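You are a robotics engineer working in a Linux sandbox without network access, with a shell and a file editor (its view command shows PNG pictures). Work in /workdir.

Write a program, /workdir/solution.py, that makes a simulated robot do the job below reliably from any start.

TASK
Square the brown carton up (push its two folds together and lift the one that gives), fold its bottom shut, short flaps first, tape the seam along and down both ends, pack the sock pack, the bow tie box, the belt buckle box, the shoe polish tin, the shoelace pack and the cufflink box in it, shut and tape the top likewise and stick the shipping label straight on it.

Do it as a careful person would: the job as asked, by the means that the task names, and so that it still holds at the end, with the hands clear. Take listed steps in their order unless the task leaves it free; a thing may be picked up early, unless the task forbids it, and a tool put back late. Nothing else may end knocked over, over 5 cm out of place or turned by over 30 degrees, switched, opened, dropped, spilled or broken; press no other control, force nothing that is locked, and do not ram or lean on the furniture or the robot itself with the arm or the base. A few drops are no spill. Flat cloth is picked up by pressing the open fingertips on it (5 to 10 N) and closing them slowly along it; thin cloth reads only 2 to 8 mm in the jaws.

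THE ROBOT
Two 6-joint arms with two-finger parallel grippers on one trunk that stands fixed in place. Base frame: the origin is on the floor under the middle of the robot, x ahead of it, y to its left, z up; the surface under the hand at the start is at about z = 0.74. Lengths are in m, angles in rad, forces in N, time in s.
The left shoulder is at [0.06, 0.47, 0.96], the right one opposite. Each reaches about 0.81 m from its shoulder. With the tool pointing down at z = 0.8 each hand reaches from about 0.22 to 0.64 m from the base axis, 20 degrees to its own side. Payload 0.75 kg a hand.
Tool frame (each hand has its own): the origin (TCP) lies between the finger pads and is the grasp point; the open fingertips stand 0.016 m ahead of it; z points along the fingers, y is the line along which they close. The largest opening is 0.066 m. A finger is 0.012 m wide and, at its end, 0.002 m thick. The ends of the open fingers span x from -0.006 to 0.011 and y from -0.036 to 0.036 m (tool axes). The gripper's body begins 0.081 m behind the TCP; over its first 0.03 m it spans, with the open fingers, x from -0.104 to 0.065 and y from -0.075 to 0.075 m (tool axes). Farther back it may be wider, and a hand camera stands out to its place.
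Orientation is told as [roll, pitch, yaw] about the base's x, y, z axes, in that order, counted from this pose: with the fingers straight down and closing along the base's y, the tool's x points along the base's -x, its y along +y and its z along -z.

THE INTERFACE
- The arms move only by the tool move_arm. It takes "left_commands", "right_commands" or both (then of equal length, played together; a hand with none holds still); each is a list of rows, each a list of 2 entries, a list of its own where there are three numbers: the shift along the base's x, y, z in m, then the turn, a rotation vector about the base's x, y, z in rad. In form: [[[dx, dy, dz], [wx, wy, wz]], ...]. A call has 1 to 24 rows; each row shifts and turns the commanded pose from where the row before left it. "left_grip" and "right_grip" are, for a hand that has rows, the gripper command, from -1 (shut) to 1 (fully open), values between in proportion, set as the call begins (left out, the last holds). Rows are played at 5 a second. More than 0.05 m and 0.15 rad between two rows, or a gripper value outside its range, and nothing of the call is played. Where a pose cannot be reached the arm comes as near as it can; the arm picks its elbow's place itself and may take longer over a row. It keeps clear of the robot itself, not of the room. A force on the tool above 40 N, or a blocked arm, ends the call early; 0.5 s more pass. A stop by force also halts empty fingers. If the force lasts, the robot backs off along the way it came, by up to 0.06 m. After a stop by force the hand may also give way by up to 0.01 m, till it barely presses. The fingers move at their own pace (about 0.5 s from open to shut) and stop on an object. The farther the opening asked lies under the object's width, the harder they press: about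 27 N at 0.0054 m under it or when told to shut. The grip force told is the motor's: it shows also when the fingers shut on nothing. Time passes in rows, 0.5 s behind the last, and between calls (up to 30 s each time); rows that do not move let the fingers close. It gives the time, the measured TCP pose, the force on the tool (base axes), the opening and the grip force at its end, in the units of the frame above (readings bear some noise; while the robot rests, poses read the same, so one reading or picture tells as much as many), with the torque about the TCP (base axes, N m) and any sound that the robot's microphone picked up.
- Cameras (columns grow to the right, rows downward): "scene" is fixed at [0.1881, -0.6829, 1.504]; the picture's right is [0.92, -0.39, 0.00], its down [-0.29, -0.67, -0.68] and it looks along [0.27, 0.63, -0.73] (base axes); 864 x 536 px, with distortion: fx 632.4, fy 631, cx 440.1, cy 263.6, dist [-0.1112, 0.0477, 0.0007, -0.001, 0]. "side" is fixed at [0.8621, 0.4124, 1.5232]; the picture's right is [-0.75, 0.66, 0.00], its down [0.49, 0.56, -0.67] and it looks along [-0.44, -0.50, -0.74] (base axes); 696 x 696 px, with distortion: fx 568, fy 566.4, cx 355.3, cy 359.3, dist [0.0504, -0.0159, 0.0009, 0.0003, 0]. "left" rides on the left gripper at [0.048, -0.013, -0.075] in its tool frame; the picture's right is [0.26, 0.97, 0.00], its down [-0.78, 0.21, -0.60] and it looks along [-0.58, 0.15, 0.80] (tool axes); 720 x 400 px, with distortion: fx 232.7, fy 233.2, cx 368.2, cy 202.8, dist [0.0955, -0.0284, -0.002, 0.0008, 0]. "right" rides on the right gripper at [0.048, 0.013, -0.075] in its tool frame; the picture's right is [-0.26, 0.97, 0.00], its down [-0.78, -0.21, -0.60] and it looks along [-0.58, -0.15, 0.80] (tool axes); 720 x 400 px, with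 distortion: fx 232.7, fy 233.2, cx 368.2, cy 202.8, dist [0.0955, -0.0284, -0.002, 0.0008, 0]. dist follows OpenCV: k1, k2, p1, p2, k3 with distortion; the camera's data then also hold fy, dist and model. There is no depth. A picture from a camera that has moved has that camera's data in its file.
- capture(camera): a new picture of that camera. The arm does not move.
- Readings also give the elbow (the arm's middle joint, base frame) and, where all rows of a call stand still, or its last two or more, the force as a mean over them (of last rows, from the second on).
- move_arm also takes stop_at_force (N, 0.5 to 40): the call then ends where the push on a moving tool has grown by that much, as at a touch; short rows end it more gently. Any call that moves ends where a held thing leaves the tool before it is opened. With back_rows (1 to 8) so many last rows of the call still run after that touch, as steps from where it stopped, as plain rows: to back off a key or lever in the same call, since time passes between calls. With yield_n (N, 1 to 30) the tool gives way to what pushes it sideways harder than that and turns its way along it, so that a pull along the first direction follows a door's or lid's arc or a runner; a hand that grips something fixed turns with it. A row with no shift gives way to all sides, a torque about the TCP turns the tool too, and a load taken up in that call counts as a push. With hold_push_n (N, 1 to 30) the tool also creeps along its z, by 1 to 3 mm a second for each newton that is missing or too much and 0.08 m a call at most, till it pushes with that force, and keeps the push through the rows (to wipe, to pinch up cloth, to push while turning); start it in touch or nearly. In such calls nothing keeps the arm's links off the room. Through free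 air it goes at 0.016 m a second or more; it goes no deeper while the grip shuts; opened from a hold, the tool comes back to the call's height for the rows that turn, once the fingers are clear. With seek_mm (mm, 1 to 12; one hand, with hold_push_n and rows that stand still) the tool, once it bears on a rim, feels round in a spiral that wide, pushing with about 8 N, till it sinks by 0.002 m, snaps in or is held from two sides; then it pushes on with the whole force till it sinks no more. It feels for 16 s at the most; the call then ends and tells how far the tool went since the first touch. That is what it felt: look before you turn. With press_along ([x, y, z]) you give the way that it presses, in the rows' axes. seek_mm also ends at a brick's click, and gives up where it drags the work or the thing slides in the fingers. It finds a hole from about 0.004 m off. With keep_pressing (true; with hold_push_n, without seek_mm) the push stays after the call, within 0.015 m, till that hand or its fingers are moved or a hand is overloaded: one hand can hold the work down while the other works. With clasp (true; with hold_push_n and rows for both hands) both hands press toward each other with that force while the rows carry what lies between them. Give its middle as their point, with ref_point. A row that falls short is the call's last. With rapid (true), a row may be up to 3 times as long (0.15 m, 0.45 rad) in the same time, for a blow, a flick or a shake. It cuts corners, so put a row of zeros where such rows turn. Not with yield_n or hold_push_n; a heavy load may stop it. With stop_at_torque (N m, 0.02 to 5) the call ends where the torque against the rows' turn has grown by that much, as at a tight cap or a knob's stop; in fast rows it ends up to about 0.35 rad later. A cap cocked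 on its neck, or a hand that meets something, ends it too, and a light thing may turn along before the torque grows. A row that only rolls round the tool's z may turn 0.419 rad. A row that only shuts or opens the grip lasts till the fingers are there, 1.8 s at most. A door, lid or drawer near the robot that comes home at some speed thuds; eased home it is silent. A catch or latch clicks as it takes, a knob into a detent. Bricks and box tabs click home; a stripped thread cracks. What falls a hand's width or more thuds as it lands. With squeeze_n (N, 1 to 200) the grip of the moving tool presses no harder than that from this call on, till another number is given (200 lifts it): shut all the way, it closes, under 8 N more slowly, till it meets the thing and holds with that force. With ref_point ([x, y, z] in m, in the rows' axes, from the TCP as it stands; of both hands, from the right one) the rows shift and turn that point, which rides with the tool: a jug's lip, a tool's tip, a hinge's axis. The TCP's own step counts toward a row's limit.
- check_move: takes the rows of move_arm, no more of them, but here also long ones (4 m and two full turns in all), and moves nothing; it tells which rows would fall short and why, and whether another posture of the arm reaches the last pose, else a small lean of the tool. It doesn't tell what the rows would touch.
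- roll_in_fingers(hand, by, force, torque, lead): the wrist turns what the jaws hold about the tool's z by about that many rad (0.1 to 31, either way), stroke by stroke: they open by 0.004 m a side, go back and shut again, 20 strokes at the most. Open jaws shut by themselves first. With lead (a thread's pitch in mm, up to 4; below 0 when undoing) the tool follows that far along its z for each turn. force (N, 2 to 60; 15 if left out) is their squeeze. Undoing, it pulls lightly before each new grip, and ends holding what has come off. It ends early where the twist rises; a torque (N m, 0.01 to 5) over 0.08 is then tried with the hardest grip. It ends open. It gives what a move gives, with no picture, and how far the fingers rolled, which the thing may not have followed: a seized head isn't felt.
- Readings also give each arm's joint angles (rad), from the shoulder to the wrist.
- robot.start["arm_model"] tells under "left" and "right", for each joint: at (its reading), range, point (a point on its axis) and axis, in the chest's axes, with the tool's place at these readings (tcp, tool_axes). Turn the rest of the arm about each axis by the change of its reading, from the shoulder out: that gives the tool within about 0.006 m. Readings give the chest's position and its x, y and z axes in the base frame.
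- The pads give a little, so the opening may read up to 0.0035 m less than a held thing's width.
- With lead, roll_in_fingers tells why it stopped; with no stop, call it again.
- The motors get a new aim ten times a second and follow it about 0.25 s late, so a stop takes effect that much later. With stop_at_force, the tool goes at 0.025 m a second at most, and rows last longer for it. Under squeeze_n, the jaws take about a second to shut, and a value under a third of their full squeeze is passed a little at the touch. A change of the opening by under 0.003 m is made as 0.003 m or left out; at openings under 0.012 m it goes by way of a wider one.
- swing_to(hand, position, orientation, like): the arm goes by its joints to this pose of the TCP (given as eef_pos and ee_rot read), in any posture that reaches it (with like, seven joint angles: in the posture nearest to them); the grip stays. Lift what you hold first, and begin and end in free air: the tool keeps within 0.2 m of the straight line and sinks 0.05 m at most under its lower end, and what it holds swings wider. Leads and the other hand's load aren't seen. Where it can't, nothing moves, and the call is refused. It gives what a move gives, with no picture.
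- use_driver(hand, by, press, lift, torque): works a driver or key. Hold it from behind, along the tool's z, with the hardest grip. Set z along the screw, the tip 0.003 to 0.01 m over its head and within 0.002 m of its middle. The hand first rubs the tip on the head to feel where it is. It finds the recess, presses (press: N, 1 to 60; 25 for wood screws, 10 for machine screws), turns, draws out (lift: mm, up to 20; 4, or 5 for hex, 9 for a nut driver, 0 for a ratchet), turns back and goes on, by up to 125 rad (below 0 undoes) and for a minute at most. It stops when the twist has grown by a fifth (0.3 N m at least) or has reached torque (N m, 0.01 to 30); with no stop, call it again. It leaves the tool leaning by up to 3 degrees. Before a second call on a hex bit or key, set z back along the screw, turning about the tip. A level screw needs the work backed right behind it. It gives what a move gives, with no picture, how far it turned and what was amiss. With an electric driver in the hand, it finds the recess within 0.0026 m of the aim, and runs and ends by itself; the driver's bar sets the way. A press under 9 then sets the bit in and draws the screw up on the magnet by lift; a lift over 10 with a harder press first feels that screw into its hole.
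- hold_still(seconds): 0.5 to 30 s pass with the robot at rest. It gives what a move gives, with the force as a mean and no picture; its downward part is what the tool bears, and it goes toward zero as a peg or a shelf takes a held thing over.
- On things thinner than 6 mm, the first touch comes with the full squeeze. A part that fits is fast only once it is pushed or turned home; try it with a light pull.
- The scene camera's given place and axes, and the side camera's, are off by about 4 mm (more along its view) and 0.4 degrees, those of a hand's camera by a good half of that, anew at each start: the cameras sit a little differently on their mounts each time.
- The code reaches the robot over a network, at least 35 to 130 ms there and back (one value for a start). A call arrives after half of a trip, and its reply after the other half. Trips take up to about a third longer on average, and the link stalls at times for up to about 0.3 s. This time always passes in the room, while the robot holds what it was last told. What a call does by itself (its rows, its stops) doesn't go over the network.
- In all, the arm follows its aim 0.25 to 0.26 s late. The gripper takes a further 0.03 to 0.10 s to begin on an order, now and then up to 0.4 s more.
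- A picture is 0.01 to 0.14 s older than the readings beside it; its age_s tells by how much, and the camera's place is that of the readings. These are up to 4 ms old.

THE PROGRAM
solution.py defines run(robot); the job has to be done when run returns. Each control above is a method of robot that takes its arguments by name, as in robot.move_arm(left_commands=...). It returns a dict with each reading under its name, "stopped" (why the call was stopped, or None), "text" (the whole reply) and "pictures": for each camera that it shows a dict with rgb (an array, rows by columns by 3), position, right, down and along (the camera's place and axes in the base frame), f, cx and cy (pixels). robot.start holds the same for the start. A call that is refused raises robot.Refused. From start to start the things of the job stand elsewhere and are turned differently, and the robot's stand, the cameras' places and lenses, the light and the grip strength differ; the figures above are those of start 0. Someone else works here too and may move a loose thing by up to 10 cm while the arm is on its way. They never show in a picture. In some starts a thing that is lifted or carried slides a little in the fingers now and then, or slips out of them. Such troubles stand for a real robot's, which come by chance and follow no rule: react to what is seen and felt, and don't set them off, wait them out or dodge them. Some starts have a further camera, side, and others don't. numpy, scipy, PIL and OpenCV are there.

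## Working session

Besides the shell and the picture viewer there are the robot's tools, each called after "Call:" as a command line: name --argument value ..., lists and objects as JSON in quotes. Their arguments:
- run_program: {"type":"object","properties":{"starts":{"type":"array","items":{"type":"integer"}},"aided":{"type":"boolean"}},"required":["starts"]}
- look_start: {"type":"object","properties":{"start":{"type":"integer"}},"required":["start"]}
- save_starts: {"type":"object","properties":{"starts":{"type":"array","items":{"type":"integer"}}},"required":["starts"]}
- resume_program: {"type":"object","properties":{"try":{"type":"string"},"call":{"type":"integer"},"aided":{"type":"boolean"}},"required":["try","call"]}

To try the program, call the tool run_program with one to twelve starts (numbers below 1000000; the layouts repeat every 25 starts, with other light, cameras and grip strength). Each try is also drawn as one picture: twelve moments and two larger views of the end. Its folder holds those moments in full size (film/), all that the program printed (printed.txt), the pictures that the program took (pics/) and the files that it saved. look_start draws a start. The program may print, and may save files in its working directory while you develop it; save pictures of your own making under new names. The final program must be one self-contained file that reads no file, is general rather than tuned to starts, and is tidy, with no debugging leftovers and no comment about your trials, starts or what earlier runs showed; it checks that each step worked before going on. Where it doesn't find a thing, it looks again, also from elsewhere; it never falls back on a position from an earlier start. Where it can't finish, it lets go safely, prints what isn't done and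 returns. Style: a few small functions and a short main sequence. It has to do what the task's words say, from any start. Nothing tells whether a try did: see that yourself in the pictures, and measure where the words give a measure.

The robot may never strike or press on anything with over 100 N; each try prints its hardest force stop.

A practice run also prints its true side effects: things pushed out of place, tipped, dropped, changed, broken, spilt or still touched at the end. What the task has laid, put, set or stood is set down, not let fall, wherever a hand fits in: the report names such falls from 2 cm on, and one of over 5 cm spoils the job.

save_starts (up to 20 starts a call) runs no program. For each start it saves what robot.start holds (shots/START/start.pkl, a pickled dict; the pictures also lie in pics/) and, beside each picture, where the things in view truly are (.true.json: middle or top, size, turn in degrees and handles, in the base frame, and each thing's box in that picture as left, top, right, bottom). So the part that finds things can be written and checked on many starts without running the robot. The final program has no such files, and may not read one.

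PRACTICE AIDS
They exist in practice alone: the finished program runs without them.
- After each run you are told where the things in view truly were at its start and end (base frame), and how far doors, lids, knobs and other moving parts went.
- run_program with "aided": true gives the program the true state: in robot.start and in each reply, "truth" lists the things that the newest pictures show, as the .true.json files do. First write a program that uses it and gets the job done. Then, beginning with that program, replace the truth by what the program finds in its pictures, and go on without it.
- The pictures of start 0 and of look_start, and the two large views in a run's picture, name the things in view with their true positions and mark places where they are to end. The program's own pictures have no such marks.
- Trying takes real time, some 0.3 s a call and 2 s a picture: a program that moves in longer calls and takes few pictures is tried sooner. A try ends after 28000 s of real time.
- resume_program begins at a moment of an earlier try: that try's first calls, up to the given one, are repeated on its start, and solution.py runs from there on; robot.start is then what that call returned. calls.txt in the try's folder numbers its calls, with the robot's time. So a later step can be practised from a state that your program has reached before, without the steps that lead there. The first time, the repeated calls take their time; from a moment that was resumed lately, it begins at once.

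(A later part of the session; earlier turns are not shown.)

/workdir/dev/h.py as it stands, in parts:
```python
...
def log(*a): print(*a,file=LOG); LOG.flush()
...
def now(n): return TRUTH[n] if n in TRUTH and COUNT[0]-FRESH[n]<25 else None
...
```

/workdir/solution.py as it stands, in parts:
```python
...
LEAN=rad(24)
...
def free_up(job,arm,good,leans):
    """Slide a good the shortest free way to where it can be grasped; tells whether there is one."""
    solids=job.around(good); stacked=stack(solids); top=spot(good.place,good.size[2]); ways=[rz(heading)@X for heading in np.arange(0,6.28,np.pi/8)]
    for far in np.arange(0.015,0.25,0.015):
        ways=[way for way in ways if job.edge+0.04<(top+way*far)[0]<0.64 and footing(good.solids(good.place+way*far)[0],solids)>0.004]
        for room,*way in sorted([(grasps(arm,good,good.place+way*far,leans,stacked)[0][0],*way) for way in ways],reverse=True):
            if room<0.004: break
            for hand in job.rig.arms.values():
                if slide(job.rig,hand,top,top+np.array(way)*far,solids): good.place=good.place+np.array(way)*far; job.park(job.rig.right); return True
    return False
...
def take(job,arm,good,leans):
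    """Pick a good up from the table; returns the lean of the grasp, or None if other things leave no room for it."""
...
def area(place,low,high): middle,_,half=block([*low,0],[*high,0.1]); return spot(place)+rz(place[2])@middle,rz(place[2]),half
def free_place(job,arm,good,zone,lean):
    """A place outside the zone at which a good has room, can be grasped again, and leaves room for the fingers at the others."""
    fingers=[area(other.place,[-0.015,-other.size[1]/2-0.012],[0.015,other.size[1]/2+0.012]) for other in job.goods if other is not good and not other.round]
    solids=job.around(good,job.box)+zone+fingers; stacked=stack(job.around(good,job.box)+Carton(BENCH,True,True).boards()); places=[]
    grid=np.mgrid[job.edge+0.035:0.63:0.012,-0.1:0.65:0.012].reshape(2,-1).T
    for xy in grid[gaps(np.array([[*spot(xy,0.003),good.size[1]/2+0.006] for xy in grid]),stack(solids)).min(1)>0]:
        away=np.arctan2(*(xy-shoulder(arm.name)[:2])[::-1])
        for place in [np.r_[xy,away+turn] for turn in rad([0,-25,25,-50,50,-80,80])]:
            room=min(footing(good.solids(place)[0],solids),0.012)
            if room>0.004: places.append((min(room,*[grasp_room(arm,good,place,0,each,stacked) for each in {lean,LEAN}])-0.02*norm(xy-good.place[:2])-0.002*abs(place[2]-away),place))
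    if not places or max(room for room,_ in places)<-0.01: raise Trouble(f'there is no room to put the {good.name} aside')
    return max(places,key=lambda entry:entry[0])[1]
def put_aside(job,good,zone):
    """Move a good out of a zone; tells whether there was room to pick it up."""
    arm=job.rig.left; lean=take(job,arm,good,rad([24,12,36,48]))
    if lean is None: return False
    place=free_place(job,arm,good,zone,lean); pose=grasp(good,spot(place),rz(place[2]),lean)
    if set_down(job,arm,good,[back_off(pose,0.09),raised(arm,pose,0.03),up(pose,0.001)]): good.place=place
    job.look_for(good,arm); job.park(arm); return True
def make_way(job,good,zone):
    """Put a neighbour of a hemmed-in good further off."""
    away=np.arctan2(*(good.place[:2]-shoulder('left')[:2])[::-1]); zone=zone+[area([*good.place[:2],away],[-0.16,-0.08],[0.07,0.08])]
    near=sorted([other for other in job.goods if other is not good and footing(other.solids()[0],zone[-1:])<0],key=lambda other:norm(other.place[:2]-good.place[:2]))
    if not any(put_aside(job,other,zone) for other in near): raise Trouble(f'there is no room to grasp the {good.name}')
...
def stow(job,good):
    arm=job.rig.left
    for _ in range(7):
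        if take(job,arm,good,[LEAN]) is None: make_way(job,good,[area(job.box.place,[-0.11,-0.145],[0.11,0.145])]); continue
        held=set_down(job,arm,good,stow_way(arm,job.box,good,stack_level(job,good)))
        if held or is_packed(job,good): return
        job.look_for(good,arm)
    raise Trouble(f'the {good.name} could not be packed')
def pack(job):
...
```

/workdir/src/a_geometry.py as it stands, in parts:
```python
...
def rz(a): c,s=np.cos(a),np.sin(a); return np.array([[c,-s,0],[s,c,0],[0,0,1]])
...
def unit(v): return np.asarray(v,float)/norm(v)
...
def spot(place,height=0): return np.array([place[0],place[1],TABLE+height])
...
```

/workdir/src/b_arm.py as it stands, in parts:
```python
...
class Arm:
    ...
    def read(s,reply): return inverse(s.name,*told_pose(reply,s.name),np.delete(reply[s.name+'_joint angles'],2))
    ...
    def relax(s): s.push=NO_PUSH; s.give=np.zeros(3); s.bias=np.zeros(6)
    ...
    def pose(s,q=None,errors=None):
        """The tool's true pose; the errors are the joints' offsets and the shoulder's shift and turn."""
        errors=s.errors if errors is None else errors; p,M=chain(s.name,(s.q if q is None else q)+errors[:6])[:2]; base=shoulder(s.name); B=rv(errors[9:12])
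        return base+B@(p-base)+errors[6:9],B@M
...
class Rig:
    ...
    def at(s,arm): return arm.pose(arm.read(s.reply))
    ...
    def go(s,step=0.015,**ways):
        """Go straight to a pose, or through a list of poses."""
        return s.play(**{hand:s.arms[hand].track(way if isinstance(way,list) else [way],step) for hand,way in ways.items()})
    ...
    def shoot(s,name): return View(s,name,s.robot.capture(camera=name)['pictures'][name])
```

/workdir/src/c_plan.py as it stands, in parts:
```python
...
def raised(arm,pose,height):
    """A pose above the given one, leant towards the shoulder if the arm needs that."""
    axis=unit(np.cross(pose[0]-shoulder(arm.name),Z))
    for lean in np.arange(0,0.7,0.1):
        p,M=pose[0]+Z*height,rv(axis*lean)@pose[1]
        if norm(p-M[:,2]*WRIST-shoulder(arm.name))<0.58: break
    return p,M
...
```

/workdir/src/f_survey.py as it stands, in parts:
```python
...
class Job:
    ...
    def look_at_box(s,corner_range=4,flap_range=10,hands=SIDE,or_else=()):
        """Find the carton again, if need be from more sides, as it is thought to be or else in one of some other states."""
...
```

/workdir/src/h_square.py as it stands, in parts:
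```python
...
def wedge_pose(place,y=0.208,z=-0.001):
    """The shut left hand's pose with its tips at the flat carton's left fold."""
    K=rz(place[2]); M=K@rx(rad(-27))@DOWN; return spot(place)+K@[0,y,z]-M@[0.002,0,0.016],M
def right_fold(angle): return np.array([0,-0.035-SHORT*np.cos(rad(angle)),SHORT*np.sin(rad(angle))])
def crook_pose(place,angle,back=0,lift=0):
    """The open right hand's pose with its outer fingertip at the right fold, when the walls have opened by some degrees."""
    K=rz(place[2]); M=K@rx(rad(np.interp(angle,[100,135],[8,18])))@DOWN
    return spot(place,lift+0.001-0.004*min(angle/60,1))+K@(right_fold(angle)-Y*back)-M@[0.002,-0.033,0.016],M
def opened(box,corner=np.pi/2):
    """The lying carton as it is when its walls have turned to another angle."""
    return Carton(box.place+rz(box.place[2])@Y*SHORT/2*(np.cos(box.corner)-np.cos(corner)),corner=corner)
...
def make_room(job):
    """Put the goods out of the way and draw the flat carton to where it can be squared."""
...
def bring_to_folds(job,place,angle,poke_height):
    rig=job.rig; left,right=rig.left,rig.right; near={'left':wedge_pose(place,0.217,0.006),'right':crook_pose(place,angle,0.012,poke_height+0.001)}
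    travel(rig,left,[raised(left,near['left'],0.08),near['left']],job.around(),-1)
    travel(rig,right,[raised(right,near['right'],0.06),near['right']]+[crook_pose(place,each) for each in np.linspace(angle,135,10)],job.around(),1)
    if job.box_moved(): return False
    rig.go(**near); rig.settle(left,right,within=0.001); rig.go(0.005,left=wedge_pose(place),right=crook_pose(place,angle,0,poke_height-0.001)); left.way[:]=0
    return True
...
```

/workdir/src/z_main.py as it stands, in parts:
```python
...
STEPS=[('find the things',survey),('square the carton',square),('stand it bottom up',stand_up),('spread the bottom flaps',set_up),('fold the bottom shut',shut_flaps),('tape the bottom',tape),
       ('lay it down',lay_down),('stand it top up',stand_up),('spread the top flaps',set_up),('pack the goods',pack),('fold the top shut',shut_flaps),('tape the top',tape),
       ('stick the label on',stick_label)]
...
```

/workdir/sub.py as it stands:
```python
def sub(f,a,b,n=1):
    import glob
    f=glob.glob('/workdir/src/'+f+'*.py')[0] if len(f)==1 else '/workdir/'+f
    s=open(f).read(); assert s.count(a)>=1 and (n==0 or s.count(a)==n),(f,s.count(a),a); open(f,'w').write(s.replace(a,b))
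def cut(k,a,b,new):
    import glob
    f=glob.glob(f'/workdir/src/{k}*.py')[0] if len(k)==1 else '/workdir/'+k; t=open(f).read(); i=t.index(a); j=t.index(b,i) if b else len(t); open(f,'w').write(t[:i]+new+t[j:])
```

View /workdir/v/m.png

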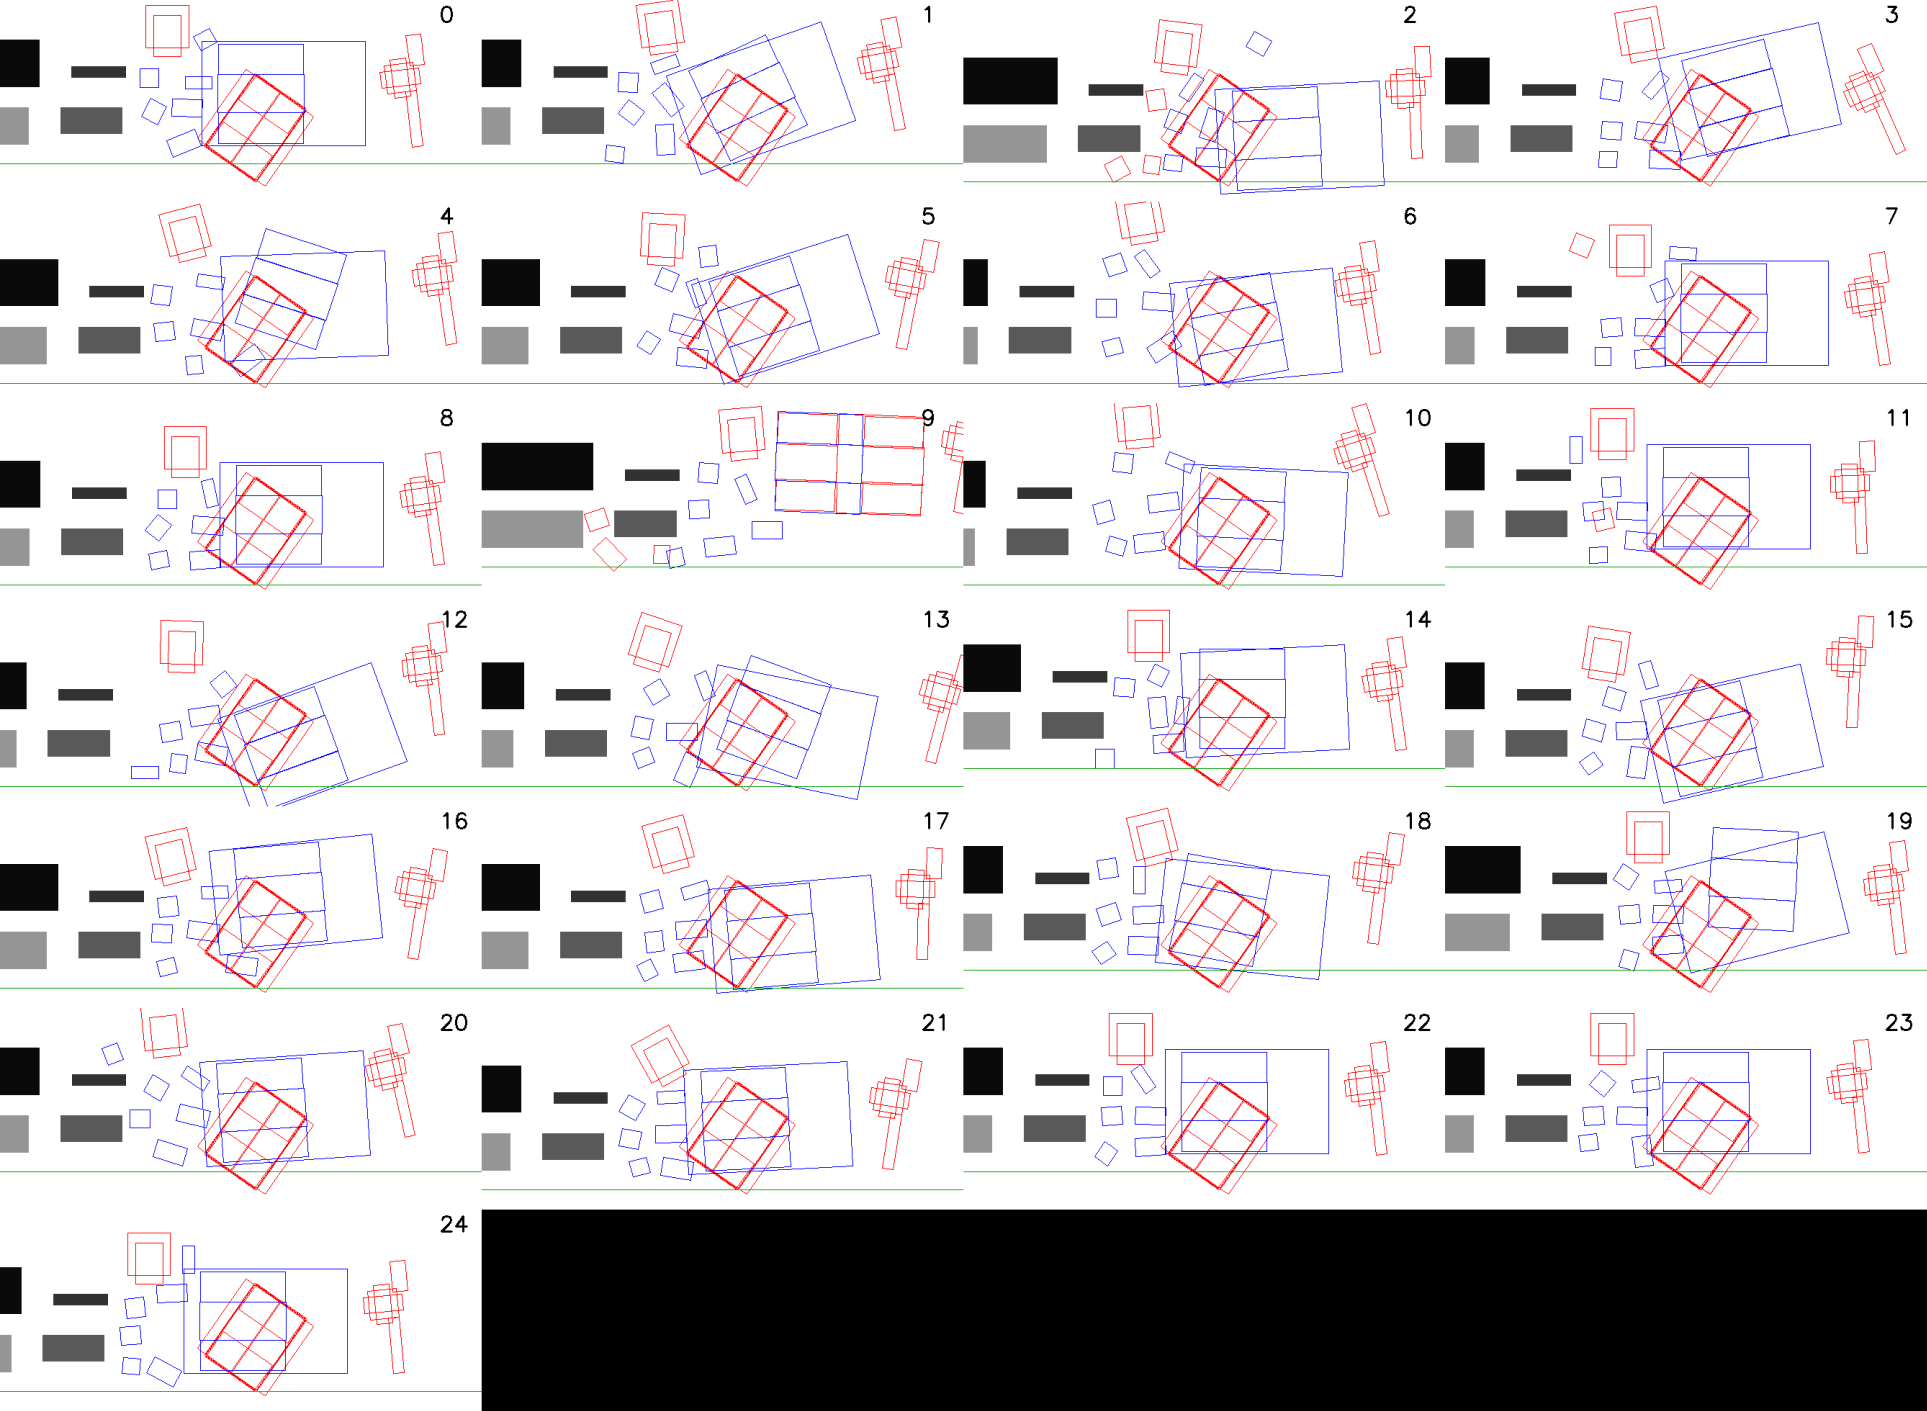

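```bash
cd /workdir && cat > /tmp/e.py <<'E'
exec(open('/workdir/sub.py').read())
sub('g',"        if take(job,arm,good,[LEAN]) is None: make_way(job,good,[area(job.box.place,[-0.11,-0.145],[0.11,0.145])]); continue\n",
"""        if take(job,arm,good,[LEAN]) is None:
            zone=[area(job.box.place,[-0.11,-0.145],[0.11,0.145])]
            if not put_aside(job,good,zone): make_way(job,good,zone)
            continue
""")
sub('g',"grid=np.mgrid[job.edge+0.035:0.63:0.012,-0.1:0.65:0.012]","grid=np.mgrid[job.edge+0.035:job.edge+0.4:0.012,-0.1:0.5:0.012]")
sub('g',"job.edge+0.04<(top+way*far)[0]<0.64","0.04<(top+way*far)[0]-job.edge<0.4")
sub('g',"max(room for room,_ in places)<-0.01","max(room for room,_ in places)<-0.008")
E
python3 /tmp/e.py; cat > dev/x2.py <<'E'
def xsq(job):
    rig=job.rig; left,right=rig.left,rig.right; make_room(job)
    for h in (0.007,0.002,0.011,0.005):
        place=opened(job.box,0).place; K=rz(place[2]); wedge=wedge_pose(place)
        if not bring_to_folds(job,place,0,h): continue
        log('## trial',h)
        for force,angle in ((4,1),(8,1),(8,4),(8,7),(11,10),(14,12)):
            right.push=force*K@unit(0.205*Y-right_fold(angle)); left.push=-0.9*right.push*[1,1,0]-4*Z
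            if not rig.go(0.01,left=[wedge]*3,right=crook_pose(place,angle,0,h-0.003)): break
            rig.shoot('scene'); log('#t',COUNT[0],force,angle,'wall',now('brown carton right wall') and now('brown carton right wall')['now'],now('brown carton')['centre'],now('brown carton')['yaw'],'tip',K.T@(rig.at(right)[0]+rig.at(right)[1]@[0.002,-0.033,0.016]-spot(place)),'wedge',K.T@(rig.at(left)[0]+rig.at(left)[1]@[0.002,0,0.016]-spot(place)))
        left.relax(); right.relax(); rig.go(0.01,left=wedge_pose(place,0.217,0.006),right=crook_pose(place,5,0.015,h)); rig.go(left=raised(left,left.pose(),0.06),right=raised(right,right.pose(),0.06)); job.look_at_box(10,1,['right'])
STEPS[1]=('x',xsq)
E
EXP=dev/x2.py ./mk 2 078_start1 1; echo built
```

```text
built
```

Call:
resume_program --try "078_start1" --call 71 --aided true

```text
start 1: the program ran to its end; ended at 505 s after 217 calls; force stops 0; side effects: none; picture: runs/080_start1/film.png
truly, at the start (base frame, m): brown carton middle [0.468, -0.1, 0.742], turned -65.0 degrees; sock pack middle [0.352, 0.13, 0.759], turned -177.0 degrees; brown carton inside top [0.425, -0.12, 0.828], turned -65.0 degrees; bow tie box middle [0.463, 0.122, 0.753], turned -141.0 degrees; belt buckle box middle [0.427, 0.224, 0.752], turned 52.0 degrees; shoe polish tin middle [0.511, 0.233, 0.751], turned -92.0 degrees; shoelace pack middle [0.561, 0.13, 0.75], turned -71.0 degrees; cufflink box middle [0.312, 0.27, 0.755], turned -97.0 degrees; shipping label middle [0.649, 0.141, 0.815], turned -82.0 degrees; small sail middle [0.405, 0.331, 0.779], turned -90.0 degrees; small sail middle [0.405, 0.386, 0.779], turned -90.0 degrees; brown carton left bottom flap middle [0.369, -0.108, 0.749], turned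 to 0.0 degrees (shut 90.0, open 0.0); topmast middle [0.54, 0.305, 0.783], turned -70.0 degrees; brown carton front bottom flap middle [0.381, -0.141, 0.742], turned to 0.0 degrees (shut 90.0, open 0.0); sail stand middle [0.405, 0.385, 0.77], turned -90.0 degrees; small sail middle [0.405, 0.441, 0.779], turned -90.0 degrees
truly, at the end (base frame, m): brown carton middle [0.437, -0.057, 0.742], turned -68.0 degrees; sock pack middle [0.352, 0.13, 0.759], turned -177.0 degrees; brown carton inside top [0.393, -0.074, 0.828], turned -68.0 degrees; bow tie box middle [0.457, 0.157, 0.753], turned 12.0 degrees; belt buckle box middle [0.427, 0.224, 0.752], turned 52.0 degrees; shoe polish tin middle [0.511, 0.233, 0.751], turned -92.0 degrees; shoelace pack middle [0.561, 0.13, 0.75], turned -71.0 degrees; cufflink box middle [0.312, 0.27, 0.755], turned -97.0 degrees; shipping label middle [0.649, 0.141, 0.815], turned -82.0 degrees; brown carton left wall middle [0.424, -0.024, 0.749], turned to 2.0 degrees (shut 90.0, open 0.0); brown carton left top flap middle [0.51, 0.01, 0.748], turned to 0.2 degrees (shut 90.0, open 0.0); brown carton left bottom flap middle [0.338, -0.059, 0.749], turned to 0.0 degrees (shut 90.0, open 0.0); brown carton front top flap middle [0.526, -0.021, 0.742], turned to 0.1 degrees (shut 90.0, open 0.0); brown carton front bottom flap middle [0.348, -0.093, 0.742], turned to 0.3 degrees (shut 90.0, open 0.0); small sail middle [0.405, 0.331, 0.779], turned -90.0 degrees; topmast middle [0.54, 0.305, 0.783], turned -70.0 degrees
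truly, parts that move: brown carton left bottom flap turns from 90 (shut) to 0 (open) degrees: 0 at the start, 0 to 0.1 on the way, 0 at the end; brown carton front bottom flap turns from 90 (shut) to 0 (open) degrees: 0 at the start, 0 to 0.3 on the way, 0.3 at the end; brown carton left wall turns from 90 (shut) to 0 (open) degrees: 2 at the start, 2 to 14.6 on the way, 2 at the end; brown carton back bottom flap turns from 90 (shut) to 0 (open) degrees: 0 at the start, 0 to 0.3 on the way, 0.2 at the end; brown carton left top flap turns from 90 (shut) to 0 (open) degrees: 0 at the start, 0 to 0.2 on the way, 0.2 at the end; brown carton back wall turns from 90 (shut) to 0 (open) degrees: 178 at the start, 165.4 to 178 on the way, 178 at the end; brown carton right bottom flap turns from 90 (shut) to 0 (open) degrees: -0 at the start, -0 to 0.1 on the way, 0.1 at the end; brown carton right wall turns from 90 (shut) to 0 (open) degrees: 2 at the start, 2 to 14.6 on the way, 2 at the end
done 1
```

```bash
cd /workdir && grep -E "^#t|^## |!!" runs/080_start1/log.txt | cut -c1-170 | tr -s ' '
```

```text
## STEP 1 x at call 71 0s
## 76 bow tie box True 0.83 0.2s [0.464 0.119 0.66 ] ERR [ 1 -3] -1
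## 81 take 0.4188790204786391 bow tie box 0s
## 87 set_down True bow tie box 0s
## 89 bow tie box True 0.80 0.1s [0.455 0.153 0.206] ERR [-2 -4] -0
## 90 put_aside True bow tie box 5s
## 99 slide True 0s
## 106 box 109448 L 0.94 1s [ 0.5 -0.175] 24.4 c2 [0 0 0 0] ERR [-1 -3 0] -0.6 | ([0.466, -0.095, 0.742], -65.0, 0) wall 2 bot 0 0 0 -0 top 0 0 0 .
## 114 slide True 0s
## 121 box 109644 L 0.94 1s [ 0.498 -0.174] 24.9 c2 [0 0 0 0] ERR [-1 -3 0] -0.1 | ([0.464, -0.094, 0.742], -65.0, 0) wall 2 bot 0 0 0 -0 top 0 0 0 .
## 132 slide True 0s
## 141 box 102613 L 0.92 1s [ 0.495 -0.169] 13.4 c2 [0 0 0 0] ERR [-1 -2 0] -0.6 | ([0.476, -0.084, 0.742], -76.0, 0) wall 2 bot 0 0 0 0 top 0 . 0 .
## 150 slide True 0s
## 157 box 112822 L 0.93 1s [ 0.482 -0.173] 19.1 c2 [0 0 0 0] ERR [-1 -3 0] 0.1 | ([0.455, -0.09, 0.742], -71.0, 0) wall 2 bot 0 0 0 0 top 0 0 0 .
## 166 box 156087 L 0.89 1s [ 0.482 -0.173] 19.1 c2 [1 0 0 0] ERR [-1 -3 0] 0.1 | ([0.455, -0.09, 0.742], -71.0, 0) wall 2 bot 0 0 0 0 top 0 0 0 .
## 166 moved False
## trial 0.007
#t 173 4 1 wall 2.0 [0.454, -0.088, 0.742] -71.0 tip [-0.001 -0.203 0.006] wedge [-0.003 0.207 0.001]
#t 175 8 1 wall 2.0 [0.454, -0.087, 0.742] -71.0 tip [-0.001 -0.201 0.006] wedge [-0.003 0.208 -0. ]
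#t 177 8 4 wall 2.0 [0.452, -0.087, 0.743] -71.0 tip [-0.004 -0.201 0.011] wedge [-0.003 0.208 -0.001]
#t 179 8 7 wall 2.0 [0.453, -0.087, 0.746] -71.0 tip [-0.003 -0.2 0.021] wedge [-0.003 0.208 -0.001]
#t 181 11 10 wall 2.0 [0.453, -0.087, 0.748] -71.0 tip [-0.001 -0.2 0.03 ] wedge [-0.003 0.208 -0.001]
#t 183 14 12 wall 12.5 [0.453, -0.087, 0.742] -71.0 tip [-0. -0.198 0.038] wedge [-0.003 0.208 -0.001]
## 192 box 109975 L 0.96 1s [ 0.478 -0.166] 19.8 c2 [2 0 2 0] ERR [-2 -3 0] -0.2 | ([0.451, -0.083, 0.742], -70.0, 0) wall 2 bot 0 0 0 0 top 0 0 0 .
## 198 box 155586 L 0.86 1s [ 0.478 -0.165] 19.8 c2 [2 0 2 0] ERR [-2 -3 0] -0.2 | ([0.451, -0.083, 0.742], -70.0, 0) wall 2 bot 0 0 0 0 top 0 0 0 .
## 198 moved False
## trial 0.002
#t 205 4 1 wall 2.0 [0.45, -0.079, 0.742] -70.0 tip [-0. -0.2 0.003] wedge [0.001 0.209 0.002]
#t 207 8 1 wall 2.0 [0.449, -0.078, 0.742] -70.0 tip [-0.002 -0.199 0.003] wedge [0. 0.21 0.001]
#t 209 8 4 wall 2.0 [0.449, -0.078, 0.744] -70.0 tip [-0.001 -0.199 0.01 ] wedge [-0. 0.21 0. ]
#t 211 8 7 wall 2.0 [0.448, -0.078, 0.746] -71.0 tip [-0.003 -0.199 0.017] wedge [-0. 0.21 0. ]
#t 213 11 10 wall 2.0 [0.448, -0.078, 0.748] -71.0 tip [-0.003 -0.198 0.025] wedge [-0. 0.21 -0. ]
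#t 215 14 12 wall 2.0 [0.448, -0.077, 0.75] -70.0 tip [-0. -0.197 0.033] wedge [-0. 0.211 -0. ]
## 224 box 110167 L 0.96 1s [ 0.473 -0.157] 20.4 c2 [ 3 -1 2 0] ERR [-1 -3 0] 0.4 | ([0.445, -0.074, 0.742], -70.0, 0) wall 2 bot 0 0 0 0 top 0 0 0 .
## 230 box 153292 L 0.92 1s [ 0.473 -0.156] 20.4 c2 [ 3 -1 2 0] ERR [-1 -3 0] 0.4 | ([0.445, -0.074, 0.742], -70.0, 0) wall 2 bot 0 0 0 0 top 0 0 0 .
## 230 moved False
## trial 0.011
#t 237 4 1 wall 2.0 [0.445, -0.072, 0.742] -70.0 tip [-0.003 -0.203 0.008] wedge [-0. 0.206 0.001]
#t 239 8 1 wall 2.0 [0.444, -0.072, 0.742] -70.0 tip [-0.004 -0.202 0.008] wedge [-0.001 0.207 0. ]
#t 241 8 4 wall 2.1 [0.444, -0.072, 0.745] -70.0 tip [-0.004 -0.202 0.018] wedge [-0.002 0.207 0. ]
#t 243 8 7 wall 2.1 [0.444, -0.071, 0.747] -70.0 tip [-0.002 -0.201 0.026] wedge [-0.002 0.207 -0. ]
#t 245 11 10 wall 2.5 [0.445, -0.07, 0.751] -69.0 tip [ 0.001 -0.2 0.04 ] wedge [-0.002 0.208 -0.001]
#t 247 14 12 wall 14.6 [0.445, -0.07, 0.742] -69.0 tip [ 0.003 -0.196 0.046] wedge [-0.002 0.208 -0.001]
## 256 box 108639 L 0.96 1s [ 0.471 -0.147] 21.1 c2 [ 2 -1 2 0] ERR [-1 -3 0] 0.1 | ([0.442, -0.065, 0.742], -69.0, 0) wall 2 bot 0 0 0 0 top 0 0 0 .
## 262 box 154543 L 0.91 1s [ 0.471 -0.147] 21.2 c2 [ 2 -1 2 0] ERR [-2 -3 0] 0.2 | ([0.442, -0.065, 0.742], -69.0, 0) wall 2 bot 0 0 0 0 top 0 0 0 .
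## 262 moved False
## trial 0.005
#t 269 4 1 wall 2.0 [0.44, -0.061, 0.742] -69.0 tip [-0.002 -0.2 0.006] wedge [ 0.001 0.209 -0. ]
#t 271 8 1 wall 2.0 [0.439, -0.06, 0.742] -69.0 tip [-0.002 -0.199 0.006] wedge [ 0.001 0.21 -0.001]
#t 273 8 4 wall 2.0 [0.439, -0.06, 0.744] -69.0 tip [-0.002 -0.199 0.014] wedge [ 0.001 0.21 -0.001]
#t 275 8 7 wall 2.0 [0.439, -0.06, 0.746] -69.0 tip [-0.004 -0.199 0.022] wedge [ 0.001 0.21 -0.001]
#t 277 11 10 wall 2.0 [0.439, -0.061, 0.75] -68.0 tip [-0.001 -0.199 0.032] wedge [-0. 0.209 -0.001]
#t 279 14 12 wall 2.0 [0.44, -0.06, 0.752] -68.0 tip [ 0.002 -0.197 0.04 ] wedge [-0. 0.21 -0.001]
## 288 box 111244 L 0.95 1s [ 0.467 -0.139] 21.9 c2 [ 3 -1 2 0] ERR [-2 -3 0] -0.1 | ([0.437, -0.057, 0.742], -68.0, 0) wall 2 bot 0 0 0 0 top 0 0 0 .
## END at call 288 183s
```

```bash
cd /workdir && ./rows 080_start1 93 99; ./rows 080_start1 126 132; cat dev/wall.py | head -20; grep -E "^#|rip|!!" runs/079_start1/log.txt | cut -c1-150 | tr -s ' ' | head -60
```

```text
93 m r at [.435 -.059 .818] err [-3 1 1] w .0 F [-6.6, -9.0, 2.5]
94 m r at [.434 -.057 .787] err [-4 2 1] w .0 F [.7, .4, 3.4]
95 m r at [.435 -.061 .771] err [-3 -2 -1] w .0 F [-5.7, -7.4, 4.7]
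96 m r at [.437 -.059 .764] err [0 0 -2] push [-0. -0. -5.] w .0 F [-8.2, -9.5, 9.0]
97 m r at [.438 -.059 .764] err [0 0 0] push [-0. -0. -5.] w .0 F [-7.4, -1.0, 12.1]
98 m r at [.434 -.056 .764] err [14 -11 0] push [-0. -0. -5.] w .0 F [-3.2, -11.4, 7.5]
99 m r at [.418 -.046 .818] err [-2 -1 2] w .0 F [-.1, -.4, -6.7]
## 99 slide True 0s
126 m r at [.548 -.302 .787] err [-3 1 0] w .0 F [1.8, -.2, 2.6]
127 m r at [.547 -.303 .771] err [-4 1 -2] w .0 F [-7.0, -1.9, 3.8]
128 m r at [.549 -.302 .763] err [-1 1 -3] push [-0. -0. -5.] w .0 F [-8.7, -1.8, 8.1]
129 m r at [.551 -.301 .763] err [0 2 0] push [-0. -0. -5.] w .0 F [-12.7, -2.2, 1.5]
130 m r at [.534 -.305 .764] err [2 -1 1] push [-0. -0. -5.] w .0 F [8.2, 2.2, -2.4]
131 m r at [.513 -.308 .764] err [1 -3 0] push [-0. -0. -5.] w .0 F [9.5, .5, -1.8]
132 m r at [.51 -.304 .819] err [-2 1 2] w .0 F [-.9, -1.0, -6.1]
## 132 slide True 0s
import re,sys,glob
for run in sys.argv[1:]:
  for d in sorted(glob.glob(f'/workdir/runs/{run}*')):
    L=open(d+'/log.txt').read().split('\n')
    for i,l in enumerate(L):
        if re.match(r'## \d+ seat',l):
            out=[]; w0=None
            for m in L[i+1:i+75]:
                if ' m r ' in m:
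                    w=float(re.search(r' w ([\d.]+)',m).group(1)); w0=w0 or w; z=float(re.search(r'at \[\s*\S+\s+\S+\s+([\d.]+)',m).group(1)); out.append('%d'%round((w-w0)*1e4)+('^' if len(out)>3 and z-zl>0.005 else '')); zl=z
                    if re.search(r'push \[\S*\s+\S*\s+-6',m): break
                elif 'snap' in m: out[-1]+='S'
                elif 'rip' in m and 'grip' not in m: out[-1]+='R'
            g=re.search(r'\[(.*)\]',l).group(1).split()
            print(d.split('/')[-1],l.split()[1],g[0],' '.join(out[3:]))
## STEP 5 trial at call 808 0s
## 813 tape gun True 0.43 0.4s [ 0.565 -0.466 0.192] ERR [-8 -3] 1
## 826 hold_down True 0s
## 834 seat [ 0.204 -0.01 -0.001] 0.63
## 853 seat [ 0.241 -0.018 -0.003] 0.72
## 875 seat [ 0.279 -0.021 -0.003] 0.74
 rip
 rip
 !! 895 ['heard: snap']
## TROUBLE 896 Unreachable('the right hand cannot reach [ 0.56 -0.19 1.17]') do>trial>go>track>follow>solve
## 905 tape gun True 0.41 0.5s [ 0.59 -0.463 0.203] ERR [-8 -3] 2
## 926 box 129887 U 0.72 2s [ 0.406 -0.034] 41.1 c89 [54 94 42 97] ERR [ 0 -2 0] 0.1 | ([0.34, -0.088, 0.879], -49.0, 90) wall 89 bot 53 91 43 96 top
## 930 tape gun True 0.43 0.4s [ 0.589 -0.463 0.204] ERR [-8 -4] 2
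## 942 hold_down True 0s
## FAILED 5 trial Unreachable('the right hand cannot reach [ 0.47 -0.1 1.13]') 
## TROUBLE 945 Unreachable('the right hand cannot reach [ 0.47 -0.1 1.13]') run>do>trial>travel>posture>posture>track>follow>solve
## 952 tape gun True 0.44 0.4s [ 0.568 -0.467 0.205] ERR [-7 -3] 2
```

```bash
cd /workdir && python3 dev/wall.py 067 071 076 077 078 079; grep -E "^## [0-9]+ (seat|roll_|tape_gaps|hold_down)|TROUBLE|FAILED|STEP" runs/078_start1/log.txt | cut -c1-130 | tail -32; ./rows 078_start1 1140 1185 | grep -v " m l " | cut -c1-100
```

```text
076_start0 957 0.251 0 0 0 0 5R 6^S 8^ 8^R 8^ 9^R 9^ 6^ 6 6 5
078_start0 452 0.253 0 0 0 0 2 2 2 2 2 2 2 2 2^ 2^ 2^ 2^ 2 0^ 0^ 0 0 0
078_start0 574 0.259 0 0 0 0 5 6^ 6^R 6^ 6^ 6^R 6^ 4^ 2 2 2
078_start0 683 0.229 0 0 0 4 8^ 9^R 9^ 9^ 9^ 9^ 0^R 0 0 0
078_start0 840 0.251 0 0 0 2 4 9^R 9^ 9^R 9^ 9R 9^ -2^ -2 -2 -2
078_start1 840 0.212 0 0 1 3 11^ 11^ 11^ 12^ 11^ 7^ 1^ 0R 0 2
078_start1 975 0.284 0 0 0 2 10 12^ 12^ 12 12^ 12^ 6^ 0^ 0 0 0
078_start1 1116 0.281 0 0 0 2 13 12^R 12^ 12R 12^ 12^ 5^ 0^ 0 0 1
079_start1 834 0.204 0 0 0 1 6 14 13^ 13^ 13^ 13^ 0 0^ 0 0^ 0 0 0 0 0 0 1 4 11 10 13 14^ 14^ 14^ 14^ 0 0^ 0 0^ 0 0 0 0 0 0 1 4 10 12 12 13 13 16 20^R 20^ 21^R 23^ 0 0^S 0 0^ 1 1 0 1 310
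079_start1 853 0.241 0 0 0 1 4 11 10 13 14^ 14^ 14^ 14^ 0 0^ 0 0^ 0 0 0 0 0 0 1 4 10 12 12 13 13 16 20^R 20^ 21^R 23^ 0 0^S 0 0^ 1 1 0 1 310 310^ 310 310^ 310^ 310^ 310^
079_start1 875 0.279 0 0 0 1 4 10 12 12 13 13 16 20^R 20^ 21^R 23^ 0 0^S 0 0^ 1 1 0 1 310 310^ 310 310^ 310^ 310^ 310^ 310 310 310 310 310 310 310 0 0^
## 867 roll_up True 0s
## 883 hold_down True 0s
## 889 roll_down False 1s
## 923 tape_gaps 3 0s
## 928 tape_gaps 3 0s
## 933 tape_gaps 3 0s
## 939 tape_gaps 3 0s
## 944 tape_gaps 3 0s
## 953 hold_down True 0s
## 975 seat [ 0.284 -0.001  0.003] 0.56
## 1003 roll_up True 0s
## 1019 hold_down True 0s
## 1029 roll_down True 1s
## 1064 tape_gaps 3 0s
## 1069 tape_gaps 3 0s
## 1074 tape_gaps 3 0s
## 1080 tape_gaps 3 0s
## 1085 tape_gaps 3 0s
## 1094 hold_down True 0s
## 1116 seat [0.281 0.    0.002] 0.56
## 1144 roll_up True 0s
## 1160 hold_down True 0s
## 1170 roll_down True 1s
## 1206 tape_gaps 3 0s
## 1211 tape_gaps 0 0s
## STEP 6 lay it down at call 1211 1073s
## STEP 7 stand it top up at call 1251 1106s
## STEP 8 spread the top flaps at call 1279 1136s
## STEP 9 pack the goods at call 1312 1166s
## TROUBLE 1401 Trouble('there is no room to grasp the sock pack') do>pack>stow>make_way
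## FAILED 9 pack the goods Trouble('there is no room to grasp the sock pack') 
## TROUBLE 1421 Trouble('there is no room to grasp the sock pack') run>do>pack>stow>make_way
1140 m r at [.457 -.118 1.133] err [0 1 0] push [-0. -0. -6.] w .0218 F [11.4, 7.4, 6.9]
 rip
1141 m r at [.439 -.106 1.135] err [0 1 0] push [-0. -0. -6.] w .0218 F [1.4, 6.1, 6.7]
 rip
1142 m r at [.419 -.097 1.136] err [-1 -1 0] push [-0. -0. -6.] w .0218 F [9.6, 6.6, 6.4]
1143 m r at [.403 -.087 1.136] err [0 -1 0] push [-0. -0. -6.] w .0218 F [8.5, 7.5, 6.9]
 rip
1144 m r at [.388 -.076 1.136] err [0 0 0] push [-0. -0. -6.] w .0218 F [8.5, 8.8, 5.9]
 rip
## 1144 roll_up True 0s
1148 m r at [.363 -.062 1.139] err [-1 0 1] push [-0. -0. -5.] w .0218 F [6.2, 5.8, 4.3]
 rip
1149 m r at [.317 -.034 1.139] err [-1 0 0] push [-0. -0. -5.] w .0218 F [-2.6, -9.2, -1.8]
1150 m r at [.271 -.005 1.131] err [-2 2 0] push [-0. -0. -5.] w .0218 F [-.9, -1.8, -5.2]
 rip
1151 m r at [.227 .02 1.116] err [-3 1 0] push [-0. -0. -5.] w .0218 F [-.3, -11.3, -5.3]
 rip
1152 m r at [.189 .043 1.093] err [-1 -1 0] push [-0. -0. -5.] w .0218 F [2.0, -12.3, -3.8]
1153 m r at [.157 .065 1.064] err [0 0 0] push [-0. -0. -5.] w .0218 F [3.4, -14.7, -3.6]
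## 1160 hold_down True 0s
1161 m r at [.15 .065 1.065] err [1 -5 1] push [-0. -0. -3.] w .0218 F [3.4, -15.3, -5.1]
1162 m r at [.139 .072 1.061] err [-1 -4 0] w .0218 F [2.8, -16.1, -5.9]
1163 m r at [.135 .076 1.045] err [0 -2 -4] w .0218 F [.0, .4, -.8]
 rip
1165 m r at [.149 .07 1.049] err [9 -5 0] push [5.1 -3.1 -0.] w .0235 F [-7.7, 19.8, -3.9]
 rip
1166 m r at [.15 .067 1.045] err [1 -2 -2] push [5.1 -3.1 -0.] w .0236 F [-8.5, 2.5, -3.7]
1167 m r at [.151 .067 1.039] err [1 -2 4] push [5.1 -3.1 -0.] w .0236 F [-6.2, 7.4, -.7]
1168 m r at [.151 .067 1.026] err [0 -2 4] push [5.1 -3.1 -0.] w .0237 F [-7.3, 5.2, .7]
 rip
1169 m r at [.151 .067 1.01] err [0 -1 1] push [5.1 -3.1 -0.] w .024 F [-6.4, 6.0, .1]
1170 m r at [.151 .068 .994] err [0 0 -1] push [5.1 -3.1 -0.] w .0241 F [-6.9, 5.5, .8]
## 1170 roll_down True 1s
1172 m r at [.115 .084 1.] err [0 -5 6] w .0239 F [4.8, -16.4, -4.6]
1173 m r at [.051 -.004 1.017] err [1 -5 2] w .0239 F [-4.1, 12.2, -6.2]
 !! 1173 ['heard: snap']
1177 m r at [.1 -.06 1.033] err [3 -4 5] w .0236 F [-1.3, -.2, -9.4]
1178 m r at [.32 -.197 1.056] err [-98 115 -38] w .0218 F [8.5, 3.1, -3.2]
1179 m r at [.416 -.315 1.096] err [-2 -3 2] w .0218 F [9.0, -.5, -4.1]
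1180 m r at [.483 -.51 .86] err [-3 -3 4] w .0218 F [.7, -.3, .2]
1181 m r at [.488 -.509 .776] err [1 -2 6] w .0217 F [-7.8, .8, 2.3]
1182 m r at [.485 -.508 .768] err [-1 -2 4] w .0219 F [-7.8, .5, 4.2]
1183 m r at [.485 -.509 .768] err [-1 -2 4] w .0528 F [.4, -.8, .9]
1184 m r at [.486 -.51 .832] err [-1 -3 6] w .0528 F [6.6, -1.1, -4.9]
1185 capture right
```

```bash
cd /workdir && grep -h -o "stopped in row [0-9]*[^]]*" runs/07[5-9]*/log.txt runs/06*/log.txt | sed 's/[0-9.]\+/N/g' | sort | uniq -c | sort -rn | cut -c1-260 | head; grep -h -o "'[^']*\(leant\|thud\|slid\|slip\)[^']*'" runs/0[67]*/log.txt | sed 's/[0-9.]\+/N/g' | sort | uniq -c | sort -rn | head -8| cut -c1-200;  grep -n -B8 -A6 "left the tool" runs/078_start0/log.txt | grep -v capture | tr -s ' ' | sed 's/ rot \[[^]]*\]//; s/ q \[[^]]*\]//' | cut -c1-170 | head -32
```

```text
      4 stopped in row N (right hand): the arm was blocked; the commanded pose is now the measured one'
      2 stopped in row N (right hand): the held thing left the tool; the commanded pose is now the measured one'
      2 stopped in row N (right hand): the arm was blocked (hand on something outside); the commanded pose is now the measured one'
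      2 stopped in row N (left hand): the force on the tool passed its limit at N N (the readings are from after the stop); the commanded pose is now the measured one'
      2 'the tape gun has slipped from the hand'
      1 'heard: thud, thud'
      1 'heard: snap, thud'
554-432 m r at [ 0.441 -0.512 0.825] err [-2 -1 -1] push [0. 0. 0.] w 0.0529 F [2.0, -1.8, 4.1]
557-## 434 tape gun True 0.39 0.3s [ 0.52 -0.477 0.114] ERR [-8 4] 2
558-435 m r at [ 0.436 -0.512 0.766] err [-3 -1 0] push [0. 0. 0.] w 0.0529 F [-5.4, -0.3, 5.1]
559-436 m r at [ 0.438 -0.512 0.765] err [-1 0 -1] push [0. 0. 0.] w 0.0529 F [-6.6, -0.6, 5.0]
560-437 m r at [ 0.439 -0.51 0.765] err [ 0 1 -1] push [0. 0. 0.] w 0.0219 F [-6.2, 1.0, 3.5]
561-438 m r at [ 0.442 -0.512 0.828] err [ 3 -1 -18] push [0. 0. 0.] w 0.0 F [-0.7, -1.1, 0.2]
562: !! 438 ['stopped in row 5 (right hand): the held thing left the tool; the commanded pose is now the measured one']
563-439 m r at [ 0.443 -0.512 0.831] err [2 1 4] push [0. 0. 0.] w 0.0529 F [1.1, -0.2, -7.0]
564-440 m r at [ 0.44 -0.508 0.83 ] err [1 3 4] push [0. 0. 0.] w 0.0529 F [2.0, 0.7, 3.4]
567-## 442 tape gun True 0.41 0.4s [ 0.52 -0.477 0.175] ERR [-8 3] 1
568-443 m r at [ 0.442 -0.515 0.77 ] err [2 1 4] push [0. 0. 0.] w 0.0529 F [-6.5, -0.2, 5.2]
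```

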